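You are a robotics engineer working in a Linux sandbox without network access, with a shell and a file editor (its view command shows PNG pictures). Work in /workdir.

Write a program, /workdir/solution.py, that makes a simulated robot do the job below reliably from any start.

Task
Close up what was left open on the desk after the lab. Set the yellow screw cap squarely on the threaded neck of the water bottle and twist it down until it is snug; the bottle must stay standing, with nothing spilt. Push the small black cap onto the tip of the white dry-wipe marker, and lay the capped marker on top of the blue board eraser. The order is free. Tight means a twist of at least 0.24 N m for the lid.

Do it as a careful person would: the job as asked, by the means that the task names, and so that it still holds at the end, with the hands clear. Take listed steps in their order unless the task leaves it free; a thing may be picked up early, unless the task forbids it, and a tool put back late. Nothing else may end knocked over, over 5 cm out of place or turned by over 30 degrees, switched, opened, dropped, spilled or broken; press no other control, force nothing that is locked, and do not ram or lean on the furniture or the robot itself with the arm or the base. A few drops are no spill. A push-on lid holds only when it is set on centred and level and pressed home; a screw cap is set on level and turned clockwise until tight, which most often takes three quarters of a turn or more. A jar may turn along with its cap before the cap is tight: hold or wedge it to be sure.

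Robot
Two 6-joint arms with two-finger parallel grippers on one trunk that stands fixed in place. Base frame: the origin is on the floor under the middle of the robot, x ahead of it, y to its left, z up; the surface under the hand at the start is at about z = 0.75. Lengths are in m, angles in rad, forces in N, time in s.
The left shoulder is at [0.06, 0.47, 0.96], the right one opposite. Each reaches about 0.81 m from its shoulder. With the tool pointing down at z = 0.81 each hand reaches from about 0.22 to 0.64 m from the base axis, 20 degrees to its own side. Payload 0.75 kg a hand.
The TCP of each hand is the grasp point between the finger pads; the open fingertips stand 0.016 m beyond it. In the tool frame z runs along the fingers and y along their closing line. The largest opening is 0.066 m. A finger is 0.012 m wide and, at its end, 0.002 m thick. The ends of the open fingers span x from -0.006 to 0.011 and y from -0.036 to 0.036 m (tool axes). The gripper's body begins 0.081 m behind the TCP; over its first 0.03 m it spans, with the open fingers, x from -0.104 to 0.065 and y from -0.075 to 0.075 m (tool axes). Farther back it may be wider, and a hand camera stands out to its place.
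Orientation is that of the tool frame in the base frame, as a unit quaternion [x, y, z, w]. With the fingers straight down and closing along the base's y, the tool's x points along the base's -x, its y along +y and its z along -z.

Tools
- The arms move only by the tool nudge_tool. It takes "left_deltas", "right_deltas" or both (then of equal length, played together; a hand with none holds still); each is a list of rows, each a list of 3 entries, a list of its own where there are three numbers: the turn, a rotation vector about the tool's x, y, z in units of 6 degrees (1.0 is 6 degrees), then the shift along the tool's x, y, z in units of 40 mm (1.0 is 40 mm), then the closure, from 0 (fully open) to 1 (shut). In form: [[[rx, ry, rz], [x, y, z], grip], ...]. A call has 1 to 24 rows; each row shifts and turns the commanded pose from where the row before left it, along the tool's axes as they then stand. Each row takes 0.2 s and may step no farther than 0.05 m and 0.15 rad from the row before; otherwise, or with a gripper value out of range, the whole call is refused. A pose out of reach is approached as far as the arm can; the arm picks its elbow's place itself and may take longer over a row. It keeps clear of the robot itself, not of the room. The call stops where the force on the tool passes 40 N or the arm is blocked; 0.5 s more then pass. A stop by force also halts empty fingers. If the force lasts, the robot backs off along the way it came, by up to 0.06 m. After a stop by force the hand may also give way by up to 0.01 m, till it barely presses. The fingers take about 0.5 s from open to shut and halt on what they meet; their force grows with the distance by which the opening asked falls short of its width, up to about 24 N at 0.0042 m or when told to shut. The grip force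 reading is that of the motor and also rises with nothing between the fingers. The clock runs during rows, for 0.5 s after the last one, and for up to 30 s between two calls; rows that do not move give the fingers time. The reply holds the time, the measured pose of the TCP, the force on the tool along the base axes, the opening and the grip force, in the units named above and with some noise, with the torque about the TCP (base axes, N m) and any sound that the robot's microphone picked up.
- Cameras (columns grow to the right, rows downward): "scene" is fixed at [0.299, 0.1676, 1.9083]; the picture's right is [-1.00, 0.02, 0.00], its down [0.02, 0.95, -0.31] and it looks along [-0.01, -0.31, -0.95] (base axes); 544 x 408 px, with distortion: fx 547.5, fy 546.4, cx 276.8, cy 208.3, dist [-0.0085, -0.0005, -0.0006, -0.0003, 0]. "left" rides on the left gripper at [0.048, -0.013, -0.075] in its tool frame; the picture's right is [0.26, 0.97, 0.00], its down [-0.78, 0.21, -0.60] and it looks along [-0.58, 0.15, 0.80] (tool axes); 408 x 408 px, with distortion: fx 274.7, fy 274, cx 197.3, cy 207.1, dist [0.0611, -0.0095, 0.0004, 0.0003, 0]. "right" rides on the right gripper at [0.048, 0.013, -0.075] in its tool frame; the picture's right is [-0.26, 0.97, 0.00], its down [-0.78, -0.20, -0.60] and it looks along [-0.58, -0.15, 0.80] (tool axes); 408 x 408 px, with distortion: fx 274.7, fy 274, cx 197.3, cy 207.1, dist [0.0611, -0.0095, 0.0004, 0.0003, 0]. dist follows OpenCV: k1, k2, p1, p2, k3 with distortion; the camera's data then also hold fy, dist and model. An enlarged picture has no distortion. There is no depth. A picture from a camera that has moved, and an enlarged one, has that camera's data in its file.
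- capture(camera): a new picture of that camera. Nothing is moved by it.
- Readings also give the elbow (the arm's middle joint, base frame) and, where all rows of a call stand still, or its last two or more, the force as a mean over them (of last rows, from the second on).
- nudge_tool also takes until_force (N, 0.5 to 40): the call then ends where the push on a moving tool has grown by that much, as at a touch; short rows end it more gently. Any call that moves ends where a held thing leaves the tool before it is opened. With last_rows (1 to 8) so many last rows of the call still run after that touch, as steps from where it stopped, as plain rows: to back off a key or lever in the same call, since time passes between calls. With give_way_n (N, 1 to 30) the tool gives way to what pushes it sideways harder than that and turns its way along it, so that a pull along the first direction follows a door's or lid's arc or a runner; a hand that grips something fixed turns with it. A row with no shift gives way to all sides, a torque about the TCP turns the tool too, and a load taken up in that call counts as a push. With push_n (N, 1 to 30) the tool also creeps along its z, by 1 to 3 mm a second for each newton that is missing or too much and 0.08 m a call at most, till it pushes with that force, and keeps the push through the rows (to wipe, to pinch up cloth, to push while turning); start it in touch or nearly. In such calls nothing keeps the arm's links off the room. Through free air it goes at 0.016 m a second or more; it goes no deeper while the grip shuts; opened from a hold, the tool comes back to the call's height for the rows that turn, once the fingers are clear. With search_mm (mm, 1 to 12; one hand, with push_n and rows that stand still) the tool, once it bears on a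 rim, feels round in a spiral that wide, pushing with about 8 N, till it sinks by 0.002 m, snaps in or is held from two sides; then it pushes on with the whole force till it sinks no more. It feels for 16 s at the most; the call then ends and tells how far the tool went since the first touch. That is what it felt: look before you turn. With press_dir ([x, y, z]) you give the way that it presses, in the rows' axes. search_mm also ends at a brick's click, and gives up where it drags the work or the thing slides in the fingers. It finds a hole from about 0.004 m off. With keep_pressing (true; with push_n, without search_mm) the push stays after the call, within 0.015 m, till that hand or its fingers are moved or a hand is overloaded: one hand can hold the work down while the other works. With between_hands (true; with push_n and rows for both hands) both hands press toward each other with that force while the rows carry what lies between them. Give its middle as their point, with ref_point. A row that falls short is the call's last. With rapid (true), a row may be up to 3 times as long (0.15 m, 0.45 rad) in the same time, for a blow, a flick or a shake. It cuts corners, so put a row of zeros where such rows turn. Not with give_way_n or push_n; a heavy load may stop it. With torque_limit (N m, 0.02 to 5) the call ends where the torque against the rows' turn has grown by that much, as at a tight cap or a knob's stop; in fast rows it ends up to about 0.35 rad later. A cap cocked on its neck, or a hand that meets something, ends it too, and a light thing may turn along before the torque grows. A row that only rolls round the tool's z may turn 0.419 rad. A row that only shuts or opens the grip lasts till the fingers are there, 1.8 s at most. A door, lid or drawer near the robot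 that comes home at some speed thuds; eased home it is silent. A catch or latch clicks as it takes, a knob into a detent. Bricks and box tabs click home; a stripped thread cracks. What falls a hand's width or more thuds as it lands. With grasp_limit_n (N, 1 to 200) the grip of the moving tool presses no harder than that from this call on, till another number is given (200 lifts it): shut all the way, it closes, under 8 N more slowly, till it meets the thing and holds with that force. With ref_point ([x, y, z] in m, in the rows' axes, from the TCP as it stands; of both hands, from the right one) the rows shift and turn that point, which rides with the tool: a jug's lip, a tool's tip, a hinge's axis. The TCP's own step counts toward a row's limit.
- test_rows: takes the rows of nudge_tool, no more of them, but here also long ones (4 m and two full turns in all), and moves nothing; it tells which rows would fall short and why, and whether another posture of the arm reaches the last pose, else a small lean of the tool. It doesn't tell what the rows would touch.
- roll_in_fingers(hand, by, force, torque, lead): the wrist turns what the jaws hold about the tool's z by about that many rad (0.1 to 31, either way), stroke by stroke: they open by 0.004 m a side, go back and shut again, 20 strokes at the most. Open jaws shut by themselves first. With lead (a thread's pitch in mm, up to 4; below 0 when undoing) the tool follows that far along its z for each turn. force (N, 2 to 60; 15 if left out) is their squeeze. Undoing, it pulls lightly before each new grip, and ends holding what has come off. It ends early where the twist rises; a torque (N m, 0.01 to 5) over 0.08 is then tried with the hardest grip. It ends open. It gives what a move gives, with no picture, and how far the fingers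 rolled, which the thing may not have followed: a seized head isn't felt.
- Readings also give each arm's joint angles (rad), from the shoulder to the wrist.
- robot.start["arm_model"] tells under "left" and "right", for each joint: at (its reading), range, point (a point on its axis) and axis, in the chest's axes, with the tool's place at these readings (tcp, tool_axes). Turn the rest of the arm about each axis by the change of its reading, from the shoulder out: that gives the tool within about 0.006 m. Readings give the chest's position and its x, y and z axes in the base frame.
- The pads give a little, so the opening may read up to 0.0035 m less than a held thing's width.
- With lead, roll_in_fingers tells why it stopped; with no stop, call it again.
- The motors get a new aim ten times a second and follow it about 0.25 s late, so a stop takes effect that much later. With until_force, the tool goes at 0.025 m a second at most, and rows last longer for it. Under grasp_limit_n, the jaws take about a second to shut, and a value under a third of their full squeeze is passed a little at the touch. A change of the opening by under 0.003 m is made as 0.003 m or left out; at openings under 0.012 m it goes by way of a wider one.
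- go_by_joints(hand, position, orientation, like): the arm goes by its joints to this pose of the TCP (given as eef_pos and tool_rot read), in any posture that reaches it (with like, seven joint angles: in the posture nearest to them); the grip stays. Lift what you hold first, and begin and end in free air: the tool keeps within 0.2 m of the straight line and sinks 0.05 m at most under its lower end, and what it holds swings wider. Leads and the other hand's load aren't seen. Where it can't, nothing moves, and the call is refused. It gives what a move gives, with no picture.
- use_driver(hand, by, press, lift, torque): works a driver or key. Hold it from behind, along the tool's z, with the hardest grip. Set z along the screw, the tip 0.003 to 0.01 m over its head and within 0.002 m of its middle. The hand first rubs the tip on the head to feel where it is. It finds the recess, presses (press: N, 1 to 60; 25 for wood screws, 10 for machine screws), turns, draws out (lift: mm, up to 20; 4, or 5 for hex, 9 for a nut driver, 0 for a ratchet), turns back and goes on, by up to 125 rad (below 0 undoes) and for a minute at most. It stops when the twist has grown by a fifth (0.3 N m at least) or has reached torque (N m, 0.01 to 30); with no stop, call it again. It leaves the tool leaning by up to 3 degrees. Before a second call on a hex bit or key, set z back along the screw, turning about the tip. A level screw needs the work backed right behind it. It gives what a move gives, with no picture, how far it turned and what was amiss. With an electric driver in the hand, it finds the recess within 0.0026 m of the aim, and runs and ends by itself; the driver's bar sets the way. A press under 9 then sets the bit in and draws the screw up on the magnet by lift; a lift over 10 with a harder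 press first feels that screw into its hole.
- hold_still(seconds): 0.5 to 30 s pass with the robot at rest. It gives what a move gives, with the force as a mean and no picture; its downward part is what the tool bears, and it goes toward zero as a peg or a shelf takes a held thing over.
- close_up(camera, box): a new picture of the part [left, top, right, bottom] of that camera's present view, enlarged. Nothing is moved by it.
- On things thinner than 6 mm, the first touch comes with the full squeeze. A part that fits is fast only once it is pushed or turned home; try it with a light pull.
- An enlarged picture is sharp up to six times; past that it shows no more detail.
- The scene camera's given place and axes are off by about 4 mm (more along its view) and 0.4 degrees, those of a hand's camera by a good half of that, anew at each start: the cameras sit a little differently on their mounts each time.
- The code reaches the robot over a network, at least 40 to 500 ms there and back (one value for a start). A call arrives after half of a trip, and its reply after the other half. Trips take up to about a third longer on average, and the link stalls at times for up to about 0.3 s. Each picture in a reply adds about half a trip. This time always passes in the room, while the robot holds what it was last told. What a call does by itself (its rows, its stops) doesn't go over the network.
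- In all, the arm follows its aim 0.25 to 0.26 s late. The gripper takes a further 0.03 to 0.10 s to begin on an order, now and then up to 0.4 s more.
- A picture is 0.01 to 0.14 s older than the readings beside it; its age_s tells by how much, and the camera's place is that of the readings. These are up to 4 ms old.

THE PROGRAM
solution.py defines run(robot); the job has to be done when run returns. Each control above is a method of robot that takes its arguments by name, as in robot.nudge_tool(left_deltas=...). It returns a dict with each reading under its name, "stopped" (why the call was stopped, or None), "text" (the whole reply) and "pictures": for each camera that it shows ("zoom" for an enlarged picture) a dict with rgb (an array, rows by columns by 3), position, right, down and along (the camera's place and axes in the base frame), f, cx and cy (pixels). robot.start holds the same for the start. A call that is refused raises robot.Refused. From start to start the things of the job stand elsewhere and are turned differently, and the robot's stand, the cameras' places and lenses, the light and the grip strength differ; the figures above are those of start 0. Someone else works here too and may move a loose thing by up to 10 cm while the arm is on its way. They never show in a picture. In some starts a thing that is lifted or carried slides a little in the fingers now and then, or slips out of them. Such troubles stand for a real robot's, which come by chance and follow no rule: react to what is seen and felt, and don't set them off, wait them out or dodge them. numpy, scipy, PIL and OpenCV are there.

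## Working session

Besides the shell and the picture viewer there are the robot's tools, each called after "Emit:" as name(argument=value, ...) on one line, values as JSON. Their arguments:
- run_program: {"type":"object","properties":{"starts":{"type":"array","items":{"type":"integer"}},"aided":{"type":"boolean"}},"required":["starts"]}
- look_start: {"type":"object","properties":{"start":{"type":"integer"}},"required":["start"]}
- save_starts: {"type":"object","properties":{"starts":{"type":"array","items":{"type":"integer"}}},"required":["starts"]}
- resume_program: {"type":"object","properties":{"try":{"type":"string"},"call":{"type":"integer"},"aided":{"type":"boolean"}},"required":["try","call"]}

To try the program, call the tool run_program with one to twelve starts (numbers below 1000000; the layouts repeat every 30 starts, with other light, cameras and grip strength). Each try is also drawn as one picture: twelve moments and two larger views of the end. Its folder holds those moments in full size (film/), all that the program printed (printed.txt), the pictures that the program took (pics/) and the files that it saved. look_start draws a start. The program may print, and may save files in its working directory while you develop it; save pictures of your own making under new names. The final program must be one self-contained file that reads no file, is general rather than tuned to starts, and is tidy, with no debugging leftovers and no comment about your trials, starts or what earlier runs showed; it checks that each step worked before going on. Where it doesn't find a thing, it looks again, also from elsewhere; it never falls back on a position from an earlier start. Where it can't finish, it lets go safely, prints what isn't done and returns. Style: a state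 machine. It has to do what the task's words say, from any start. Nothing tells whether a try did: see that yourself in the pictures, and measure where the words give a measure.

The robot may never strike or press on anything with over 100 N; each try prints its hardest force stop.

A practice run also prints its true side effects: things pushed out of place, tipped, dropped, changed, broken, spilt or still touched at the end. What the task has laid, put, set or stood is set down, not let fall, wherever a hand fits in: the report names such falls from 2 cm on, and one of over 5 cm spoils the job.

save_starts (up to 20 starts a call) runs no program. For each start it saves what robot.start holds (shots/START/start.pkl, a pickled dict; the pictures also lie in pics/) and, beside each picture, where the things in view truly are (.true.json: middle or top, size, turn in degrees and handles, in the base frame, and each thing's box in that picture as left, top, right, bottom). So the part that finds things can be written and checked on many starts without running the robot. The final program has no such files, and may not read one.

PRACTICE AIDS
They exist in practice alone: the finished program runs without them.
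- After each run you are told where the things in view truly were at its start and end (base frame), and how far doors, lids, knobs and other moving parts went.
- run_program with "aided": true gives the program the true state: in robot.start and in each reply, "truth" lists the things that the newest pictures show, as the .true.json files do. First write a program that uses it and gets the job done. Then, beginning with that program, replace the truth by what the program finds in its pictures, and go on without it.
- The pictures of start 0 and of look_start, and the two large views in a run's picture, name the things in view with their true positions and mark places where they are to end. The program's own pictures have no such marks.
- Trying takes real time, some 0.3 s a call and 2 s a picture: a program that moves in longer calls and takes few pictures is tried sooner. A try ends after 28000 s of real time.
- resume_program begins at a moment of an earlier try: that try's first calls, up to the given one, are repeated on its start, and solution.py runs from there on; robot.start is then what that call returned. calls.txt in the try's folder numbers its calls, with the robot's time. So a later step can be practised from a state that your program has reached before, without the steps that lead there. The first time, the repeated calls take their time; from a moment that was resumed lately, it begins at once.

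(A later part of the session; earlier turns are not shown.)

View /workdir/dev/m12.png

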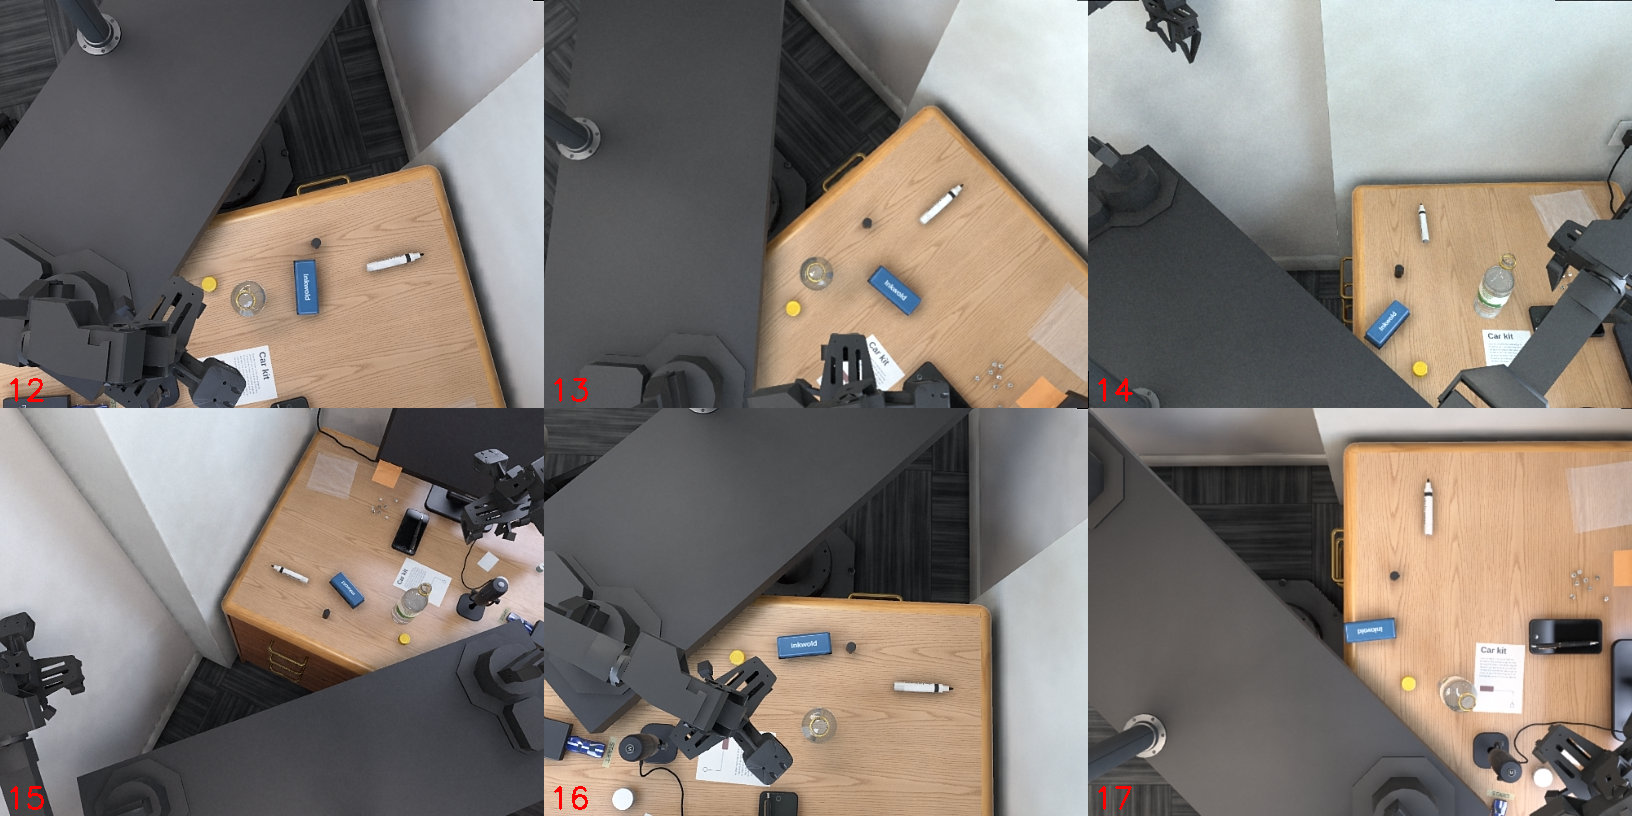

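View /workdir/dev/m18.png

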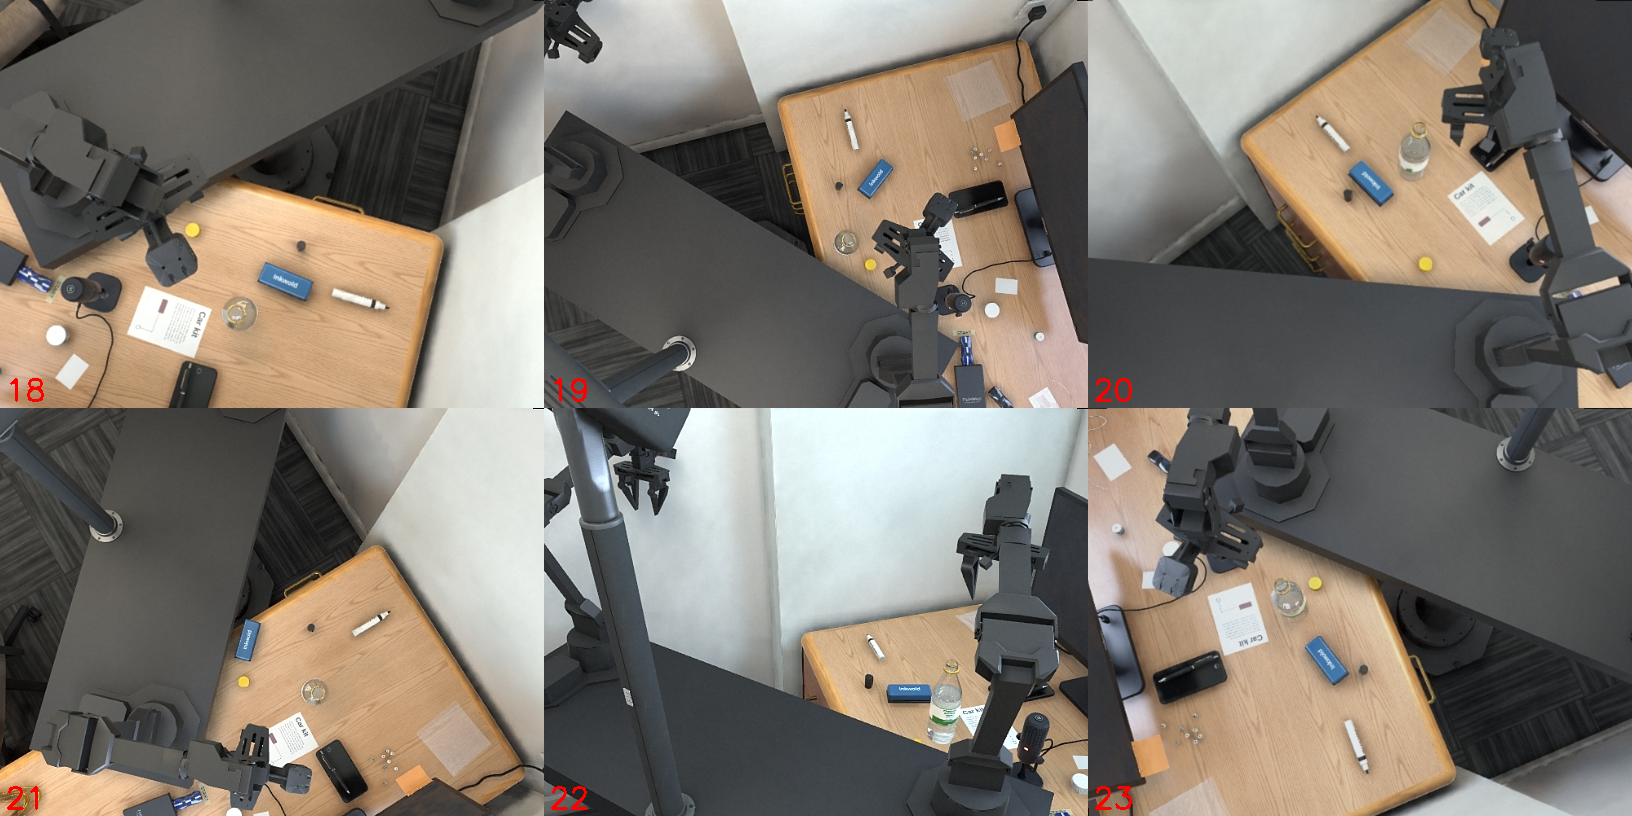

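View /workdir/dev/m24.png

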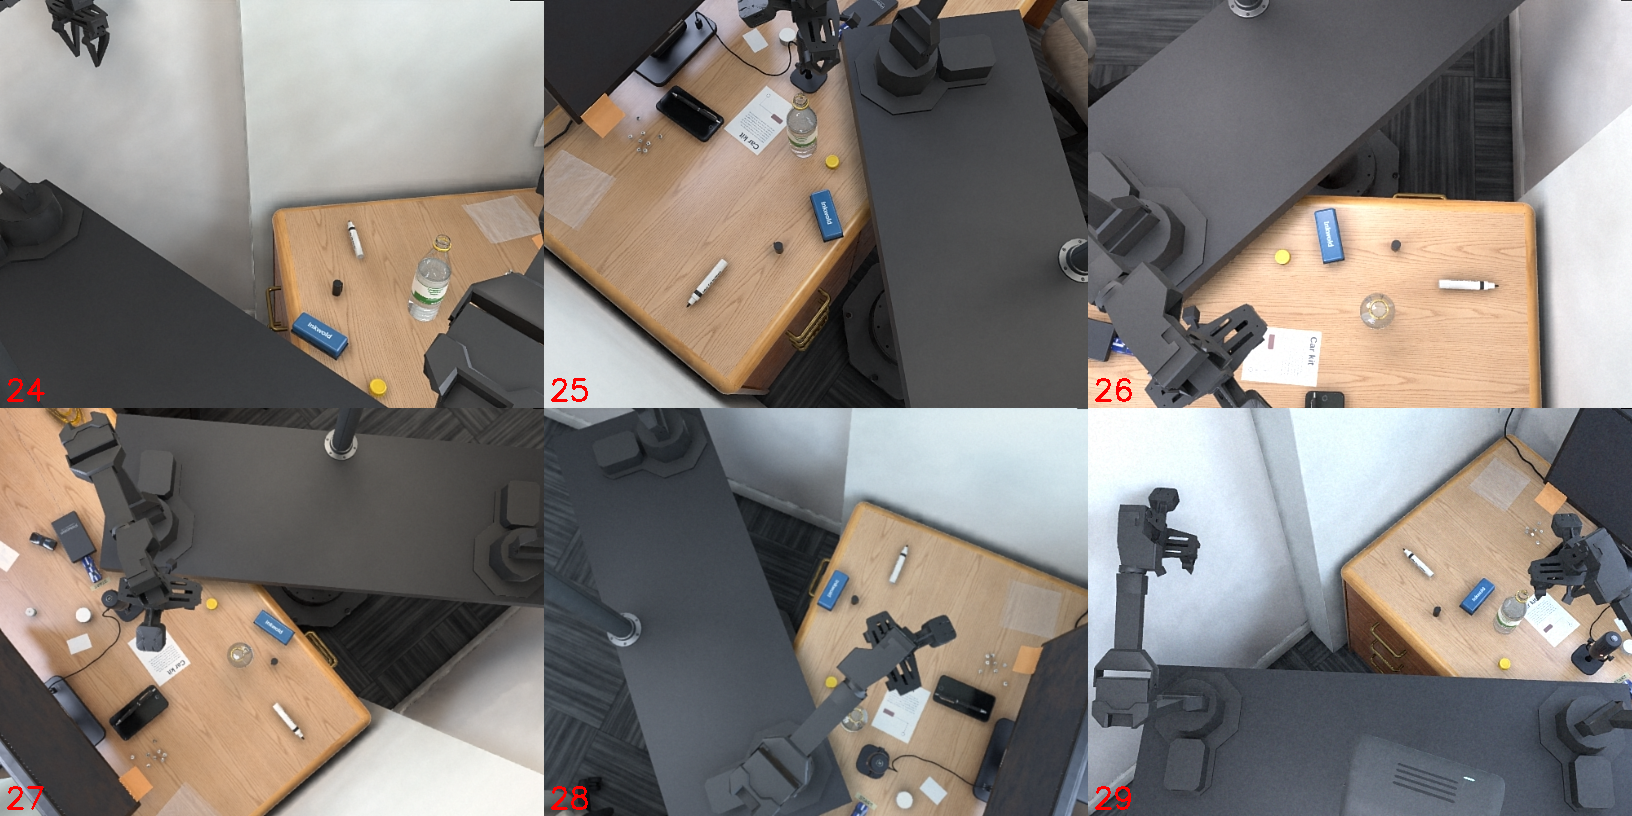

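```bash
cd /workdir; cat > dev/tab2.py <<'E'
import pickle, json, numpy as np
al={}
for i in range(40):
    s=pickle.load(open(f'shots/{i}/start.pkl','rb'))
    T={t['name']:t for t in json.load(open(f'shots/{i}/pics/000_scene.true.json'))['things']}
    for n in T:
        if n not in al: al[n]=(i,T[n])
    if 'marker cap' in T: print(i,T['marker cap']['centre'],T['marker cap']['tilt'])
for n,v in al.items(): print(v[0],{k:x for k,x in v[1].items() if k in('name','centre','size','yaw','tilt','foot_top_z')})
for i in range(0,40,1):
    s=pickle.load(open(f'shots/{i}/start.pkl','rb'))
    print(i,s['pictures']['scene']['position'],s['pictures']['scene']['along'],s['pictures']['scene']['f'],s['pictures']['right']['f'],s['pictures']['right']['rgb'].shape,s['chest position'])
E
python3 dev/tab2.py
```

```text
3 [0.383, -0.128, 0.767] 0
5 [0.418, -0.163, 0.767] 0
10 [0.383, -0.128, 0.767] 0
11 [0.383, -0.128, 0.767] 0
16 [0.383, -0.128, 0.767] 0
20 [0.383, -0.128, 0.767] 0
23 [0.383, -0.128, 0.767] 0
25 [0.383, -0.128, 0.767] 0
28 [0.383, -0.128, 0.767] 0
30 [0.383, -0.128, 0.767] 0
32 [0.383, -0.128, 0.767] 0
36 [0.383, -0.128, 0.767] 0
0 {'name': 'dry-wipe marker', 'centre': [0.541, -0.073, 0.758], 'size': [0.017, 0.017, 0.122], 'yaw': -45.0, 'tilt': 90, 'foot_top_z': [0.747, 0.77]}
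0 {'name': 'board eraser', 'centre': [0.289, -0.225, 0.764], 'size': [0.11, 0.045, 0.028], 'yaw': 99.0, 'tilt': 0, 'foot_top_z': [0.75, 0.778]}
0 {'name': 'water bottle', 'centre': [0.316, -0.365, 0.856], 'size': [0.064, 0.064, 0.213], 'yaw': -38.0, 'tilt': 0, 'foot_top_z': [0.75, 0.963]}
0 {'name': 'microphone mute key', 'centre': [0.264, -0.539, 0.925]}
0 {'name': 'microphone head', 'centre': [0.264, -0.539, 0.87]}
0 {'name': 'lid', 'centre': [0.241, -0.311, 0.756], 'size': [0.032, 0.032, 0.013], 'yaw': -45.0, 'tilt': 0, 'foot_top_z': [0.75, 0.763]}
1 {'name': 'monitor screen', 'centre': [0.565, -0.657, 1.033]}
1 {'name': 'kit leaflet', 'centre': [0.386, -0.443, 0.751]}
1 {'name': 'phone home key', 'centre': [0.503, -0.433, 0.761]}
1 {'name': 'microphone cord', 'centre': [0.398, -0.617, 0.781]}
1 {'name': 'pen', 'centre': [0.534, -0.489, 0.765], 'size': [0.142, 0.012, 0.01], 'yaw': -42.0, 'tilt': 0, 'foot_top_z': [0.76, 0.771]}
1 {'name': 'desk microphone', 'centre': [0.264, -0.54, 0.8], 'size': [0.078, 0.078, 0.1], 'yaw': -45.0, 'tilt': 0, 'foot_top_z': [0.75, 0.85]}
1 {'name': 'mobile phone', 'centre': [0.55, -0.479, 0.755], 'size': [0.156, 0.076, 0.01], 'yaw': -45.0, 'tilt': 0, 'foot_top_z': [0.75, 0.76]}
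1 {'name': 'white bottle cap', 'centre': [0.301, -0.654, 0.76], 'size': [0.041, 0.04, 0.02], 'yaw': -45.0, 'tilt': 0, 'foot_top_z': [0.75, 0.77]}
1 {'name': 'sticky note', 'centre': [0.728, -0.459, 0.866], 'size': [0.0, 0.072, 0.014], 'yaw': -45.0, 'tilt': 0, 'foot_top_z': [0.859, 0.873]}
1 {'name': 'paper scrap', 'centre': [0.38, -0.663, 0.751]}
3 {'name': 'marker cap', 'centre': [0.383, -0.128, 0.767], 'size': [0.022, 0.019, 0.034], 'yaw': -45.0, 'tilt': 0, 'foot_top_z': [0.75, 0.784]}
10 {'name': 'blue toy car', 'centre': [0.172, -0.649, 0.762], 'size': [0.076, 0.03, 0.016], 'yaw': -146.0, 'tilt': 0, 'foot_top_z': [0.753, 0.77]}
16 {'name': 'white bead', 'centre': [0.622, -0.43, 0.753], 'size': [0.009, 0.009, 0.006], 'yaw': 115.0, 'tilt': 0, 'foot_top_z': [0.75, 0.756]}
30 {'name': 'blue car rear right wheel', 'centre': [0.185, -0.628, 0.756]}
38 {'name': 'monitor', 'centre': [0.598, -0.689, 0.902], 'size': [0.17, 0.22, 0.304], 'yaw': -45.0, 'tilt': 0, 'foot_top_z': [0.75, 1.054]}
38 {'name': 'microphone plug', 'centre': [0.509, -0.707, 0.775], 'size': [0.009, 0.016, 0.035], 'yaw': -45.0, 'tilt': 0, 'foot_top_z': [0.757, 0.792]}
0 [0.299  0.1676 1.9083] [-0.0056 -0.3121 -0.95  ] 547.5 274.7 (408, 408, 3) [0.0001, -0.0001, 0.96]
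1 [ 0.3387 -0.1227  2.2877] [-4.350e-02  7.000e-04 -9.991e-01] 547.5 274.7 (408, 408, 3) [0.0, -0.0001, 0.96]
2 [0.3721 0.0302 1.9339] [-0.0825 -0.1814 -0.9799] 547.5 274.7 (408, 408, 3) [0.0001, -0.0001, 0.9599]
3 [-0.2108 -0.4205  1.6211] [ 0.5542  0.417  -0.7204] 527.8 274.7 (408, 408, 3) [0.0, -0.0, 0.9599]
4 [-0.4606 -0.3528  1.4434] [ 0.8025  0.325  -0.5005] 453.9 274.7 (408, 408, 3) [-0.0, -0.0, 0.96]
5 [ 0.3448 -0.2984  1.8841] [-0.0236  0.134  -0.9907] 547.5 274.7 (408, 408, 3) [-0.0001, 0.0001, 0.9599]
6 [0.0022 0.2213 1.8486] [ 0.4078 -0.1638 -0.8983] 461.6 274.7 (408, 408, 3) [-0.0001, -0.0001, 0.9601]
7 [-0.0067 -0.1202  1.8914] [ 0.2734  0.0801 -0.9586] 372.1 274.7 (408, 408, 3) [-0.0001, -0.0, 0.9599]
8 [ 0.2833 -0.3515  2.2363] [-6.000e-04  1.519e-01 -9.884e-01] 547.5 274.7 (408, 408, 3) [0.0001, 0.0002, 0.96]
9 [ 0.4386 -0.2557  1.8926] [-0.1622  0.1353 -0.9774] 547.5 274.7 (408, 408, 3) [0.0, 0.0001, 0.9599]
10 [0.2946 0.2133 1.9036] [-0.0085 -0.3929 -0.9195] 547.5 274.7 (408, 408, 3) [0.0, -0.0, 0.9598]
11 [ 0.4223 -0.2506  1.7781] [-0.1176  0.0968 -0.9883] 538.2 274.7 (408, 408, 3) [-0.0001, 0.0001, 0.96]
12 [ 0.3464 -0.2295  1.887 ] [-0.0623  0.1026 -0.9928] 547.5 274.7 (408, 408, 3) [-0.0001, 0.0, 0.96]
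13 [ 0.2896 -0.2713  1.8989] [-0.0081  0.1461 -0.9892] 547.5 274.7 (408, 408, 3) [0.0, 0.0001, 0.9598]
14 [-0.0774 -0.4588  1.7418] [ 0.4452  0.4234 -0.789 ] 472.4 274.7 (408, 408, 3) [-0.0, -0.0001, 0.96]
15 [0.0728 0.1433 1.8816] [ 0.2931 -0.1041 -0.9504] 414.0 274.7 (408, 408, 3) [-0.0002, -0.0001, 0.96]
16 [ 0.4353 -0.2711  1.8726] [-0.1301  0.1196 -0.9843] 547.5 274.7 (408, 408, 3) [-0.0001, -0.0001, 0.9599]
17 [ 0.2799 -0.1582  1.9349] [-0.0038  0.0163 -0.9999] 547.5 274.7 (408, 408, 3) [-0.0, -0.0001, 0.9601]
18 [ 0.4777 -0.2331  1.9075] [-0.1618  0.0886 -0.9828] 547.5 274.7 (408, 408, 3) [-0.0001, 0.0001, 0.96]
19 [ 0.1508 -0.2041  2.258 ] [ 0.0975  0.0584 -0.9935] 547.5 274.7 (408, 408, 3) [0.0001, 0.0001, 0.9602]
20 [-0.0132 -0.208   1.8657] [ 0.3187  0.0263 -0.9475] 516.5 274.7 (408, 408, 3) [0.0, -0.0001, 0.9601]
21 [ 0.3213 -0.2877  2.2476] [-0.0262  0.1092 -0.9937] 547.5 274.7 (408, 408, 3) [0.0001, -0.0, 0.9602]
22 [-0.6262 -0.5485  1.6792] [ 0.7305  0.4086 -0.5472] 547.5 274.7 (408, 408, 3) [0.0, -0.0001, 0.96]
23 [ 0.4956 -0.08    1.8781] [-0.1967 -0.0844 -0.9768] 497.5 274.7 (408, 408, 3) [-0.0001, -0.0001, 0.9601]
24 [-0.2425 -0.4675  1.6357] [ 0.5803  0.4528 -0.6769] 518.3 274.7 (408, 408, 3) [0.0002, -0.0001, 0.9601]
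25 [0.3383 0.1783 1.8918] [-0.0465 -0.3272 -0.9438] 547.5 274.7 (408, 408, 3) [0.0001, 0.0002, 0.9601]
26 [ 0.4555 -0.2886  1.8799] [-0.1607  0.1504 -0.9755] 547.5 274.7 (408, 408, 3) [-0.0, 0.0, 0.9602]
27 [ 0.3823 -0.1215  2.247 ] [-0.0747 -0.0059 -0.9972] 547.5 274.7 (408, 408, 3) [-0.0001, -0.0, 0.9601]
28 [ 0.1477 -0.4625  2.2052] [ 0.0885  0.2246 -0.9704] 547.5 274.7 (408, 408, 3) [-0.0001, 0.0002, 0.9598]
29 [-0.2011  0.0492  2.1816] [ 0.3715  0.0164 -0.9283] 547.5 274.7 (408, 408, 3) [-0.0001, 0.0, 0.9601]
30 [0.2057 0.0811 1.8988] [ 0.1157 -0.2973 -0.9477] 547.5 274.7 (408, 408, 3) [-0.0001, -0.0001, 0.9601]
31 [ 0.3477 -0.2688  1.8909] [-0.0721  0.1529 -0.9856] 547.5 274.7 (408, 408, 3) [-0.0, 0.0, 0.9599]
32 [0.1876 0.1721 1.8972] [ 0.1259 -0.3923 -0.9112] 547.5 274.7 (408, 408, 3) [-0.0, 0.0001, 0.96]
33 [-0.129  -0.3963  1.7085] [ 0.4904  0.3799 -0.7844] 479.4 274.7 (408, 408, 3) [0.0, 0.0002, 0.96]
34 [-0.2421 -0.2195  1.7425] [ 0.5614  0.2014 -0.8027] 417.3 274.7 (408, 408, 3) [-0.0001, 0.0001, 0.9601]
35 [ 0.4487 -0.2276  2.2543] [-0.1057  0.0485 -0.9932] 547.5 274.7 (408, 408, 3) [0.0, -0.0001, 0.96]
36 [-0.0675  0.1784  2.2108] [ 0.3157 -0.0992 -0.9437] 547.5 274.7 (408, 408, 3) [-0.0001, -0.0002, 0.9601]
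37 [ 0.2986 -0.1206  2.2699] [-0.022   0.0061 -0.9997] 547.5 274.7 (408, 408, 3) [-0.0001, 0.0, 0.96]
38 [ 0.2747 -0.3851  1.8658] [ 0.0075  0.4256 -0.9049] 361.0 274.7 (408, 408, 3) [0.0001, 0.0001, 0.96]
39 [ 0.2361 -0.1019  1.9135] [ 0.0541 -0.0443 -0.9976] 547.5 274.7 (408, 408, 3) [-0.0001, -0.0002, 0.96]
```

```bash
cd /workdir; cat > solution.py <<'E'
import numpy as np, os, sys, pickle
from scipy.spatial.transform import Rotation as Rot
def proj(c,P):
    d=np.asarray(P)-c['position']; z=d@c['along']
    return np.array([c['cx']+c['f']*(d@c['right'])/z, c['cy']+c['f']*(d@c['down'])/z])
def rows_to(p0,R0,p1,R1,g,step=0.03,rstep=0.12):
    rv=Rot.from_matrix(R0.T@R1).as_rotvec()
    n=int(max(1,np.ceil(np.linalg.norm(p1-p0)/step),np.ceil(np.linalg.norm(rv)/rstep)))
    rows=[];R=R0.copy()
    for i in range(n):
        rows.append([list(rv/n/np.radians(6)),list(R.T@((p1-p0)/n)/0.04),g])
        R=R@Rot.from_rotvec(rv/n).as_matrix()
    return rows
def down(yaw,tilt=0):
    return Rot.from_euler('z',yaw,degrees=True).as_matrix()@Rot.from_euler('y',-tilt,degrees=True).as_matrix()@np.diag([-1.,1,-1])
def run(robot):
    print(os.getcwd(), os.listdir('.'), sys.version, os.path.exists('/workdir/dev'))
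    s=robot.start
    print(s.keys()); print(s.get('truth'))
    c=s['pictures']['scene']
    for P,h in (([0.383,-0.128,0.767],25),([0.541,-0.073,0.758],45),([0.24,-0.311,0.756],25),([0.289,-0.38,0.9],70)):
        u=proj(c,P)
        r=robot.close_up(camera='scene',box=[int(u[0]-h),int(u[1]-h),int(u[0]+h),int(u[1]+h)])
        print(r['text']); print({k:(v if k!='rgb' else v.shape) for k,v in r['pictures']['zoom'].items()}, list(r.keys()))
    p=np.array(s['right_eef_pos']);R=Rot.from_quat(s['right_tool_rot']).as_matrix()
    for p1,R1 in (([0.33,-0.2,1.08],down(45)),([0.383,-0.128,0.95],down(45)),([0.383,-0.128,0.83],down(45)),([0.5,-0.1,0.85],down(45))):
        p1=np.array(p1)
        r=robot.nudge_tool(right_deltas=rows_to(p,R,p1,R1,0.0))
        print(r['text'], list(r['pictures'].keys()));print(r.get('truth'))
        p,R=p1,R1
        r=robot.capture(camera='right')
        print(r['text'])
        if p1[2]<0.84:
            r=robot.close_up(camera='right',box=[130,130,280,280])
            print({k:(v if k!='rgb' else v.shape) for k,v in r['pictures']['zoom'].items()})
E
```

```text
(no output)
```

Emit:
run_program(starts=[3], aided=true)

```text
start 3: the program ran to its end; ended at 8 s after 13 calls; force stops 0; side effects: none; picture: runs/003_start3/film.png
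truly, at the start (base frame, m): dry-wipe marker middle [0.541, -0.073, 0.758], turned -45.0 degrees; board eraser middle [0.385, -0.257, 0.764], turned 37.0 degrees; water bottle middle [0.289, -0.38, 0.856], turned -81.0 degrees; microphone mute key middle [0.264, -0.54, 0.925], slid to -0.0 (shut 0.0, open 0.002); microphone head middle [0.264, -0.54, 0.87], turned to -0.0 degrees (shut 0.0, open 35.0); lid middle [0.24, -0.311, 0.756], turned -45.0 degrees; kit leaflet middle [0.386, -0.443, 0.751], its own corners [[0.296, -0.453, 0.75], [0.366, -0.531, 0.751], [0.476, -0.432, 0.75], [0.406, -0.354, 0.75]], 100% lying open; desk microphone middle [0.264, -0.54, 0.8], turned -45.0 degrees; monitor screen middle [0.565, -0.657, 1.033], turned to -0.0 degrees (shut 0.0, open 15.0); phone home key middle [0.503, -0.433, 0.761], slid to -0.0 (shut 0.0, open 0.002); microphone cord middle [0.398, -0.617, 0.781]; marker cap middle [0.383, -0.128, 0.767], turned -45.0 degrees; pen middle [0.534, -0.489, 0.765], turned -42.0 degrees; white bottle cap middle [0.301, -0.654, 0.76], turned -45.0 degrees; mobile phone middle [0.55, -0.479, 0.755], turned -45.0 degrees
truly, at the end (base frame, m): dry-wipe marker middle [0.541, -0.073, 0.758], turned -45.0 degrees; board eraser middle [0.385, -0.257, 0.764], turned 37.0 degrees; water bottle middle [0.289, -0.38, 0.856], turned -81.0 degrees; marker cap middle [0.383, -0.128, 0.767], turned -45.0 degrees; top left desk drawer middle [0.503, -0.165, 0.614], slid to 0.0 (shut 0.0, open 0.4); phone home key middle [0.503, -0.433, 0.761], slid to -0.0 (shut 0.0, open 0.002); lid middle [0.24, -0.311, 0.756], turned -45.0 degrees; kit leaflet middle [0.386, -0.443, 0.751], its own corners [[0.296, -0.453, 0.75], [0.366, -0.531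, 0.751], [0.476, -0.432, 0.75], [0.406, -0.354, 0.75]], 100% lying open; middle left desk drawer middle [0.503, -0.165, 0.465], slid to 0.0 (shut 0.0, open 0.4); mobile phone middle [0.55, -0.479, 0.755], turned -45.0 degrees; pen middle [0.534, -0.489, 0.765], turned -42.0 degrees; open bead bag middle [0.825, -0.328, 0.759]; sticky note leaf middle [0.718, -0.45, 0.839], its own corners [[0.729, -0.409, 0.817], [0.678, -0.46, 0.817], [0.702, -0.484, 0.866], [0.753, -0.433, 0.866]], 61% lying open
truly, parts that move: microphone mute key slides from 0 (shut) to 2 (open) mm: -0 at the start, -0 to -0 on the way, -0 at the end; microphone head turns from 0 (shut) to 35 (open) degrees: -0 at the start, -0 to -0 on the way, -0 at the end; monitor screen turns from 0 (shut) to 15 (open) degrees: -0 at the start, -0 to -0 on the way, -0 at the end; phone home key slides from 0 (shut) to 2 (open) mm: -0 at the start, -0 to -0 on the way, -0 at the end; top left desk drawer slides from 0 (shut) to 400 (open) mm: 0 at the start, 0 to 0 on the way, 0 at the end; middle left desk drawer slides from 0 (shut) to 400 (open) mm: 0 at the start, 0 to 0 on the way, 0 at the end
0.09, 0.01]
left_width: 0.0659
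left_finger_force: 0.1
left_joint angles: [0.0, -0.382, 0.0, 1.85, 0.0, 1.684, 0.002]
left_elbow: [0.0029, 0.4701, 1.261]
right_eef_pos: [0.4979, -0.1, 0.8478]
right_tool_rot: [-0.382, 0.924, -0.003, -0.003]
right_force: [-27.1, -21.0, -2.2]
right_wrist_torque: [0.25, -0.3, -0.01]
right_width: 0.0659
right_finger_force: 0.0
right_joint angles: [0.703, 0.942, 0.0, 0.763, -0.003, 1.445, -0.08]
right_elbow: [0.2718, -0.29, 1.088]
right joints allow a turn about the tool's z of: [3.142, -2.967]
chest position: [0.0, -0.0, 0.9599]
chest axes: [[1.0, 0.0, 0.0], [0.0, 1.0, 0.0], [0.0, 0.0, 1.0]] []
[{'name': 'dry-wipe marker', 'centre': [0.541, -0.073, 0.758], 'size': [0.017, 0.017, 0.122], 'yaw': -45.0, 'tilt': 90, 'foot_top_z': [0.747, 0.77]}, {'name': 'board eraser', 'centre': [0.385, -0.257, 0.764], 'size': [0.11, 0.045, 0.028], 'yaw': 37.0, 'tilt': 0, 'foot_top_z': [0.75, 0.778]}, {'name': 'water bottle', 'centre': [0.289, -0.38, 0.856], 'size': [0.064, 0.064, 0.213], 'yaw': -81.0, 'tilt': 0, 'foot_top_z': [0.75, 0.963]}, {'name': 'marker cap', 'centre': [0.383, -0.128, 0.767], 'size': [0.022, 0.019, 0.034], 'yaw': -45.0, 'tilt': 0, 'foot_top_z': [0.75, 0.784]}, {'name': 'top left desk drawer', 'centre': [0.503, -0.165, 0.614], 'handles': [[0.325, 0.014, 0.636]], 'moves': 'slides', 'axis': [-0.71, 0.71, 0.0], 'now': 0.0, 'shut_open': [0.0, 0.4]}, {'name': 'phone home key', 'centre': [0.503, -0.433, 0.761], 'handles': [[0.503, -0.433, 0.762]], 'moves': 'slides', 'axis': [0.0, 0.0, -1.0], 'now': -0.0, 'shut_open': [0.0, 0.002]}, {'name': 'lid', 'centre': [0.24, -0.311, 0.756], 'size': [0.032, 0.032, 0.013], 'yaw': -45.0, 'tilt': 0, 'foot_top_z': [0.75, 0.763]}, {'name': 'kit leaflet', 'centre': [0.386, -0.443, 0.751], 'corners': [[0.406, -0.354, 0.75], [0.296, -0.453, 0.75],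 [0.366, -0.531, 0.751], [0.476, -0.432, 0.75]], 'top_z': 0.752, 'own_corners': [[0.296, -0.453, 0.75], [0.366, -0.531, 0.751], [0.476, -0.432, 0.75], [0.406, -0.354, 0.75]], 'lies_open': 1.0}, {'name': 'middle left desk drawer', 'centre': [0.503, -0.165, 0.465], 'handles': [[0.325, 0.014, 0.488]], 'moves': 'slides', 'axis': [-0.71, 0.71, 0.0], 'now': 0.0, 'shut_open': [0.0, 0.4]}, {'name': 'mobile phone', 'centre': [0.55, -0.479, 0.755], 'size': [0.156, 0.076, 0.01], 'yaw': -45.0, 'tilt': 0, 'foot_top_z': [0.75, 0.76]}, {'name': 'pen', 'centre': [0.534, -0.489, 0.765], 'size': [0.142, 0.012, 0.01], 'yaw': -42.0, 'tilt': 0, 'foot_top_z': [0.76, 0.771]}]
taken
```

```bash
cd /workdir; ls -R runs/003_start3; cat runs/003_start3/calls.txt; grep -v "^\[{" runs/003_start3/printed.txt | cut -c1-600 | grep -v "^left_\|^chest" | head -120
```

```text
runs/003_start3:
calls.txt
film
film.png
pics
printed.txt
solution.py

runs/003_start3/film:
00_0s.png
01_0s.png
02_0s.png
03_6s.png
04_6s.png
05_6s.png
06_6s.png
07_6s.png
08_6s.png
09_8s.png
10_8s.png
11_8s.png

runs/003_start3/pics:
000_left.json
000_left.png
000_right.json
000_right.png
000_scene.json
000_scene.png
001_zoom.json
001_zoom.png
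002_zoom.json
002_zoom.png
003_zoom.json
003_zoom.png
004_zoom.json
004_zoom.png
006_right.json
006_right.png
008_right.json
008_right.png
011_right.json
011_right.png
012_zoom.json
012_zoom.png
014_right.json
014_right.png
1 0.1 s close_up
2 0.2 s close_up
3 0.4 s close_up
4 0.6 s close_up
5 2.6 s nudge_tool
6 2.7 s capture
7 4.6 s nudge_tool
8 4.7 s capture
9 6.2 s nudge_tool
10 6.2 s capture
11 6.4 s close_up
12 8.2 s nudge_tool
13 8.3 s capture
/workdir/runs/003_start3 ['.link', 'solution.py', 'printed.txt', 'pics'] 3.13.15 (main, Aug  5 2026, 12:25:43) [GCC 15.3.0] True
dict_keys(['stopped', 'text', 'time', 'left_eef_pos', 'left_tool_rot', 'left_force', 'left_wrist_torque', 'left_width', 'left_finger_force', 'left_joint angles', 'left_elbow', 'right_eef_pos', 'right_tool_rot', 'right_force', 'right_wrist_torque', 'right_width', 'right_finger_force', 'right_joint angles', 'right_elbow', 'chest position', 'chest axes', 'truth', 'pictures', 'arm_model'])
8.16 times; it has an f, cx and cy of its own
{'position': array([-0.2108, -0.4205,  1.6211]), 'right': array([ 0.6012, -0.7991,  0.    ]), 'down': array([-0.5757, -0.4331, -0.6935]), 'along': array([ 0.5542,  0.417 , -0.7204]), 'f': 4307.3, 'cx': -219.8, 'cy': -292.3, 'age_s': 0.098, 'rgb': (410, 544, 3)} ['stopped', 'text', '8.16 times; it has an f, cx and cy of its own', 'truth', 'pictures']
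4.53 times; it has an f, cx and cy of its own
{'position': array([-0.2108, -0.4205,  1.6211]), 'right': array([ 0.6012, -0.7991,  0.    ]), 'down': array([-0.5757, -0.4331, -0.6935]), 'along': array([ 0.5542,  0.417 , -0.7204]), 'f': 2393.4, 'cx': -78.4, 'cy': 174.1, 'age_s': 0.068, 'rgb': (410, 544, 3)} ['stopped', 'text', '4.53 times; it has an f, cx and cy of its own', 'truth', 'pictures']
8.12 times; it has an f, cx and cy of its own
{'position': array([-0.2108, -0.4205,  1.6211]), 'right': array([ 0.6012, -0.7991,  0.    ]), 'down': array([-0.5757, -0.4331, -0.6935]), 'along': array([ 0.5542,  0.417 , -0.7204]), 'f': 4286.3, 'cx': -584.5, 'cy': -1163.1, 'age_s': 0.095, 'rgb': (410, 544, 3)} ['stopped', 'text', '8.12 times; it has an f, cx and cy of its own', 'truth', 'pictures']
2.90 times; it has an f, cx and cy of its own
{'position': array([-0.2108, -0.4205,  1.6211]), 'right': array([ 0.6012, -0.7991,  0.    ]), 'down': array([-0.5757, -0.4331, -0.6935]), 'along': array([ 0.5542,  0.417 , -0.7204]), 'f': 1532.2, 'cx': -232.4, 'cy': -162.4, 'age_s': 0.111, 'rgb': (410, 544, 3)} ['stopped', 'text', '2.90 times; it has an f, cx and cy of its own', 'truth', 'pictures']
time: 2.6
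right_eef_pos: [0.3301, -0.2015, 1.0795]
right_tool_rot: [-0.379, 0.926, -0.002, -0.001]
right_force: [-11.1, -12.2, -11.3]
right_wrist_torque: [0.3, -0.25, -0.04]
right_width: 0.0659
right_finger_force: 0.1
right_joint angles: [0.784, 0.079, 0.0, 1.41, -0.002, 1.658, 0.007]
right_elbow: [0.1189, -0.4121, 1.2542]
right joints allow a turn about the tool's z of: [2.967, -2.967]
taken
time: 4.6
right_eef_pos: [0.3818, -0.1313, 0.9494]
right_tool_rot: [-0.382, 0.924, -0.004, -0.006]
right_force: [-11.8, -15.3, -3.1]
right_wrist_torque: [-0.23, 0.33, 0.03]
right_width: 0.0659
right_finger_force: 0.1
right_joint angles: [0.812, 0.419, 0.0, 1.356, -0.003, 1.382, 0.028]
right_elbow: [0.1808, -0.3421, 1.2099]
right joints allow a turn about the tool's z of: [2.967, -2.967]
taken
time: 6.2
right_eef_pos: [0.3868, -0.1263, 0.8368]
right_tool_rot: [-0.382, 0.924, -0.001, 0.002]
right_force: [2.2, 4.2, 6.8]
right_wrist_torque: [-0.21, 0.29, -0.04]
right_width: 0.0659
right_finger_force: 0.0
right_joint angles: [0.812, 0.565, 0.0, 1.51, -0.003, 1.065, 0.03]
right_elbow: [0.205, -0.3169, 1.1809]
right joints allow a turn about the tool's z of: [2.967, -2.967]
taken
{'position': array([ 0.3442, -0.1506,  0.9101]), 'right': array([-0.4995,  0.8663, -0.0019]), 'down': array([0.6923, 0.4005, 0.6004]), 'along': array([ 0.5209,  0.2985, -0.7998]), 'f': 748.3, 'cx': 183.3, 'cy': 209.6, 'age_s': 0.021, 'rgb': (408, 408, 3)}
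time: 8.2
right_eef_pos: [0.4979, -0.1, 0.8478]
right_tool_rot: [-0.382, 0.924, -0.003, -0.003]
right_force: [-27.1, -21.0, -2.2]
right_wrist_torque: [0.25, -0.3, -0.01]
right_width: 0.0659
right_finger_force: 0.0
right_joint angles: [0.703, 0.942, 0.0, 0.763, -0.003, 1.445, -0.08]
right_elbow: [0.2718, -0.29, 1.088]
right joints allow a turn about the tool's z of: [3.142, -2.967]
taken
```

View /workdir/runs/003_start3/film.png

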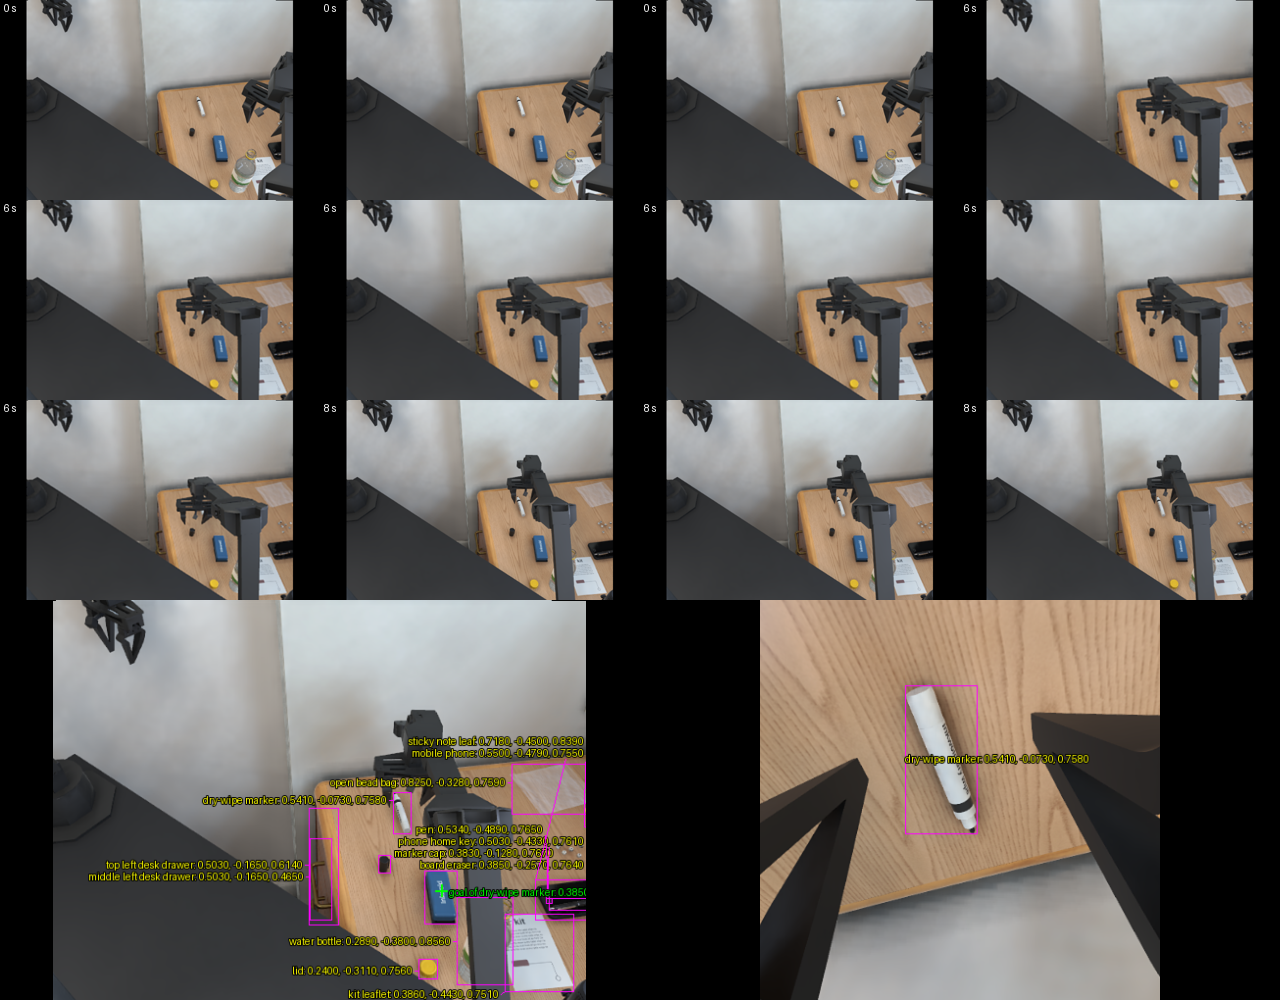

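```bash
cd /workdir; cat > dev/mont.py <<'E'
import sys, numpy as np, cv2, os
from PIL import Image
def mont(files,out,cols=4,h=408):
    ims=[]
    for f in files:
        im=Image.open(f).convert('RGB')
        if im.height!=h: im=im.resize((int(im.width*h/im.height),h),Image.LANCZOS)
        a=np.array(im).copy(); cv2.putText(a,os.path.basename(f)[:-4],(3,14),0,0.5,(255,0,0),1); ims.append(a)
    rows=[np.hstack(ims[i:i+cols]) for i in range(0,len(ims),cols)]
    W=max(r.shape[1] for r in rows)
    Image.fromarray(np.vstack([np.pad(r,((0,0),(0,W-r.shape[1]),(0,0))) for r in rows])).save(out)
if __name__=='__main__':
    mont(sys.argv[3:],'/workdir/dev/o.png',int(sys.argv[1]),int(sys.argv[2]))
E
cd runs/003_start3/pics; python3 /workdir/dev/mont.py 3 408 00[1-9]*.png 01*.png
```

```text
(no output)
```

View /workdir/dev/o.png

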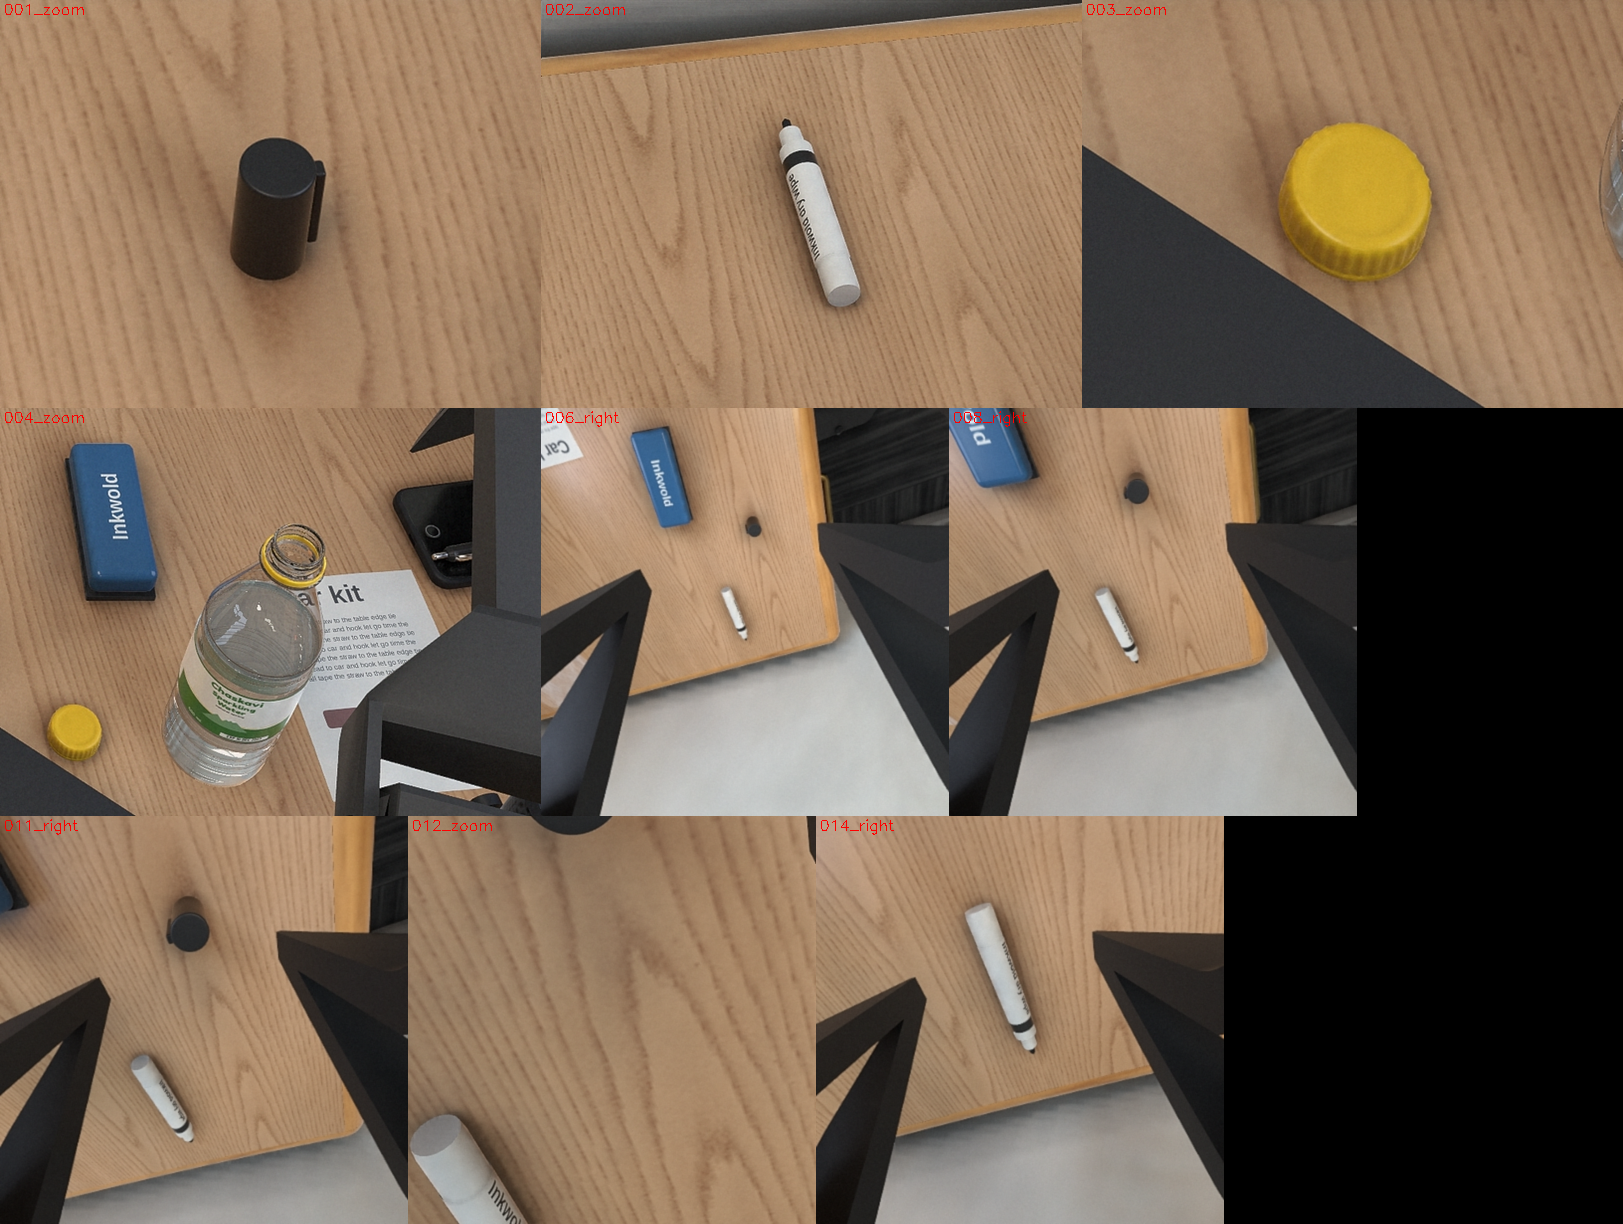

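```bash
cd /workdir; cat > dev/ortho0.py <<'E'
import pickle, numpy as np, cv2, sys
from PIL import Image
def proj(c,P):
    d=P-c['position']; z=d@c['along']; x=d@c['right']/z; y=d@c['down']/z
    k=c.get('dist',np.zeros(5)); r2=x*x+y*y; s=1+k[0]*r2+k[1]*r2*r2
    return np.stack([c['cx']+c['f']*x*s,c['cy']+c.get('fy',c['f'])*y*s],-1)
def ortho(c,z,x0=-0.2,x1=1.0,y0=-0.8,y1=0.7,res=0.002):
    X,Y=np.meshgrid(np.arange(x1,x0,-res),np.arange(y1,y0,-res),indexing='ij')
    uv=proj(c,np.stack([X,Y,np.full_like(X,z)],-1)).astype(np.float32)
    im=cv2.remap(c['rgb'],uv[...,0],uv[...,1],cv2.INTER_LINEAR)
    for x in np.arange(x0,x1,0.1):
        r=int(round((x1-x)/res)); cv2.line(im,(0,r),(2000,r),(0,255,0),1); cv2.putText(im,'%.1f'%x,(0,r),0,0.4,(255,0,0))
    for y in np.arange(y0,y1,0.1):
        r=int(round((y1-y)/res)); cv2.line(im,(r,0),(r,2000),(0,255,0),1); cv2.putText(im,'%.1f'%y,(r,10),0,0.4,(255,0,0))
    return im
L=lambda i:pickle.load(open(f'shots/{i}/start.pkl','rb'))['pictures']['scene']
Image.fromarray(np.vstack([np.hstack([ortho(L(27),0.75),ortho(L(29),0.75)]),np.hstack([ortho(L(27),0.86),ortho(L(29),0.86)])])).save('dev/o.png')
def ray(c,u,v):
    d=c['along']+c['right']*(u-c['cx'])/c['f']+c['down']*(v-c['cy'])/c['f']; return d
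for z in (0.8,0.82,0.84,0.86,0.88,0.9):
    print(z,[np.round((L(i)['position']+ray(L(i),u,v)*(z-L(i)['position'][2])/ray(L(i),u,v)[2])[:2],3) for i,u,v in ((0,329,35),(4,72,247),(4,400,333),(22,250,288),(3,22,158),(14,60,146),(7,60,191))])
E
python3 dev/ortho0.py
```

```text
0.8 [array([ 0.161, -0.628]), array([0.204, 0.462]), array([ 0.216, -0.334]), array([ 0.211, -0.007]), array([0.189, 0.639]), array([0.194, 0.642]), array([0.169, 0.632])]
0.82 [array([ 0.163, -0.614]), array([0.184, 0.437]), array([ 0.195, -0.334]), array([ 0.192, -0.019]), array([0.18 , 0.613]), array([0.189, 0.619]), array([0.166, 0.618])]
0.84 [array([ 0.166, -0.599]), array([0.163, 0.411]), array([ 0.174, -0.335]), array([ 0.173, -0.031]), array([0.17 , 0.587]), array([0.183, 0.595]), array([0.163, 0.605])]
0.86 [array([ 0.168, -0.585]), array([0.142, 0.386]), array([ 0.153, -0.336]), array([ 0.154, -0.043]), array([0.16 , 0.561]), array([0.177, 0.572]), array([0.16 , 0.591])]
0.88 [array([ 0.171, -0.571]), array([0.122, 0.361]), array([ 0.132, -0.336]), array([ 0.135, -0.056]), array([0.15 , 0.536]), array([0.171, 0.549]), array([0.156, 0.577])]
0.9 [array([ 0.173, -0.556]), array([0.101, 0.335]), array([ 0.111, -0.337]), array([ 0.116, -0.068]), array([0.141, 0.51 ]), array([0.166, 0.525]), array([0.153, 0.563])]
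```

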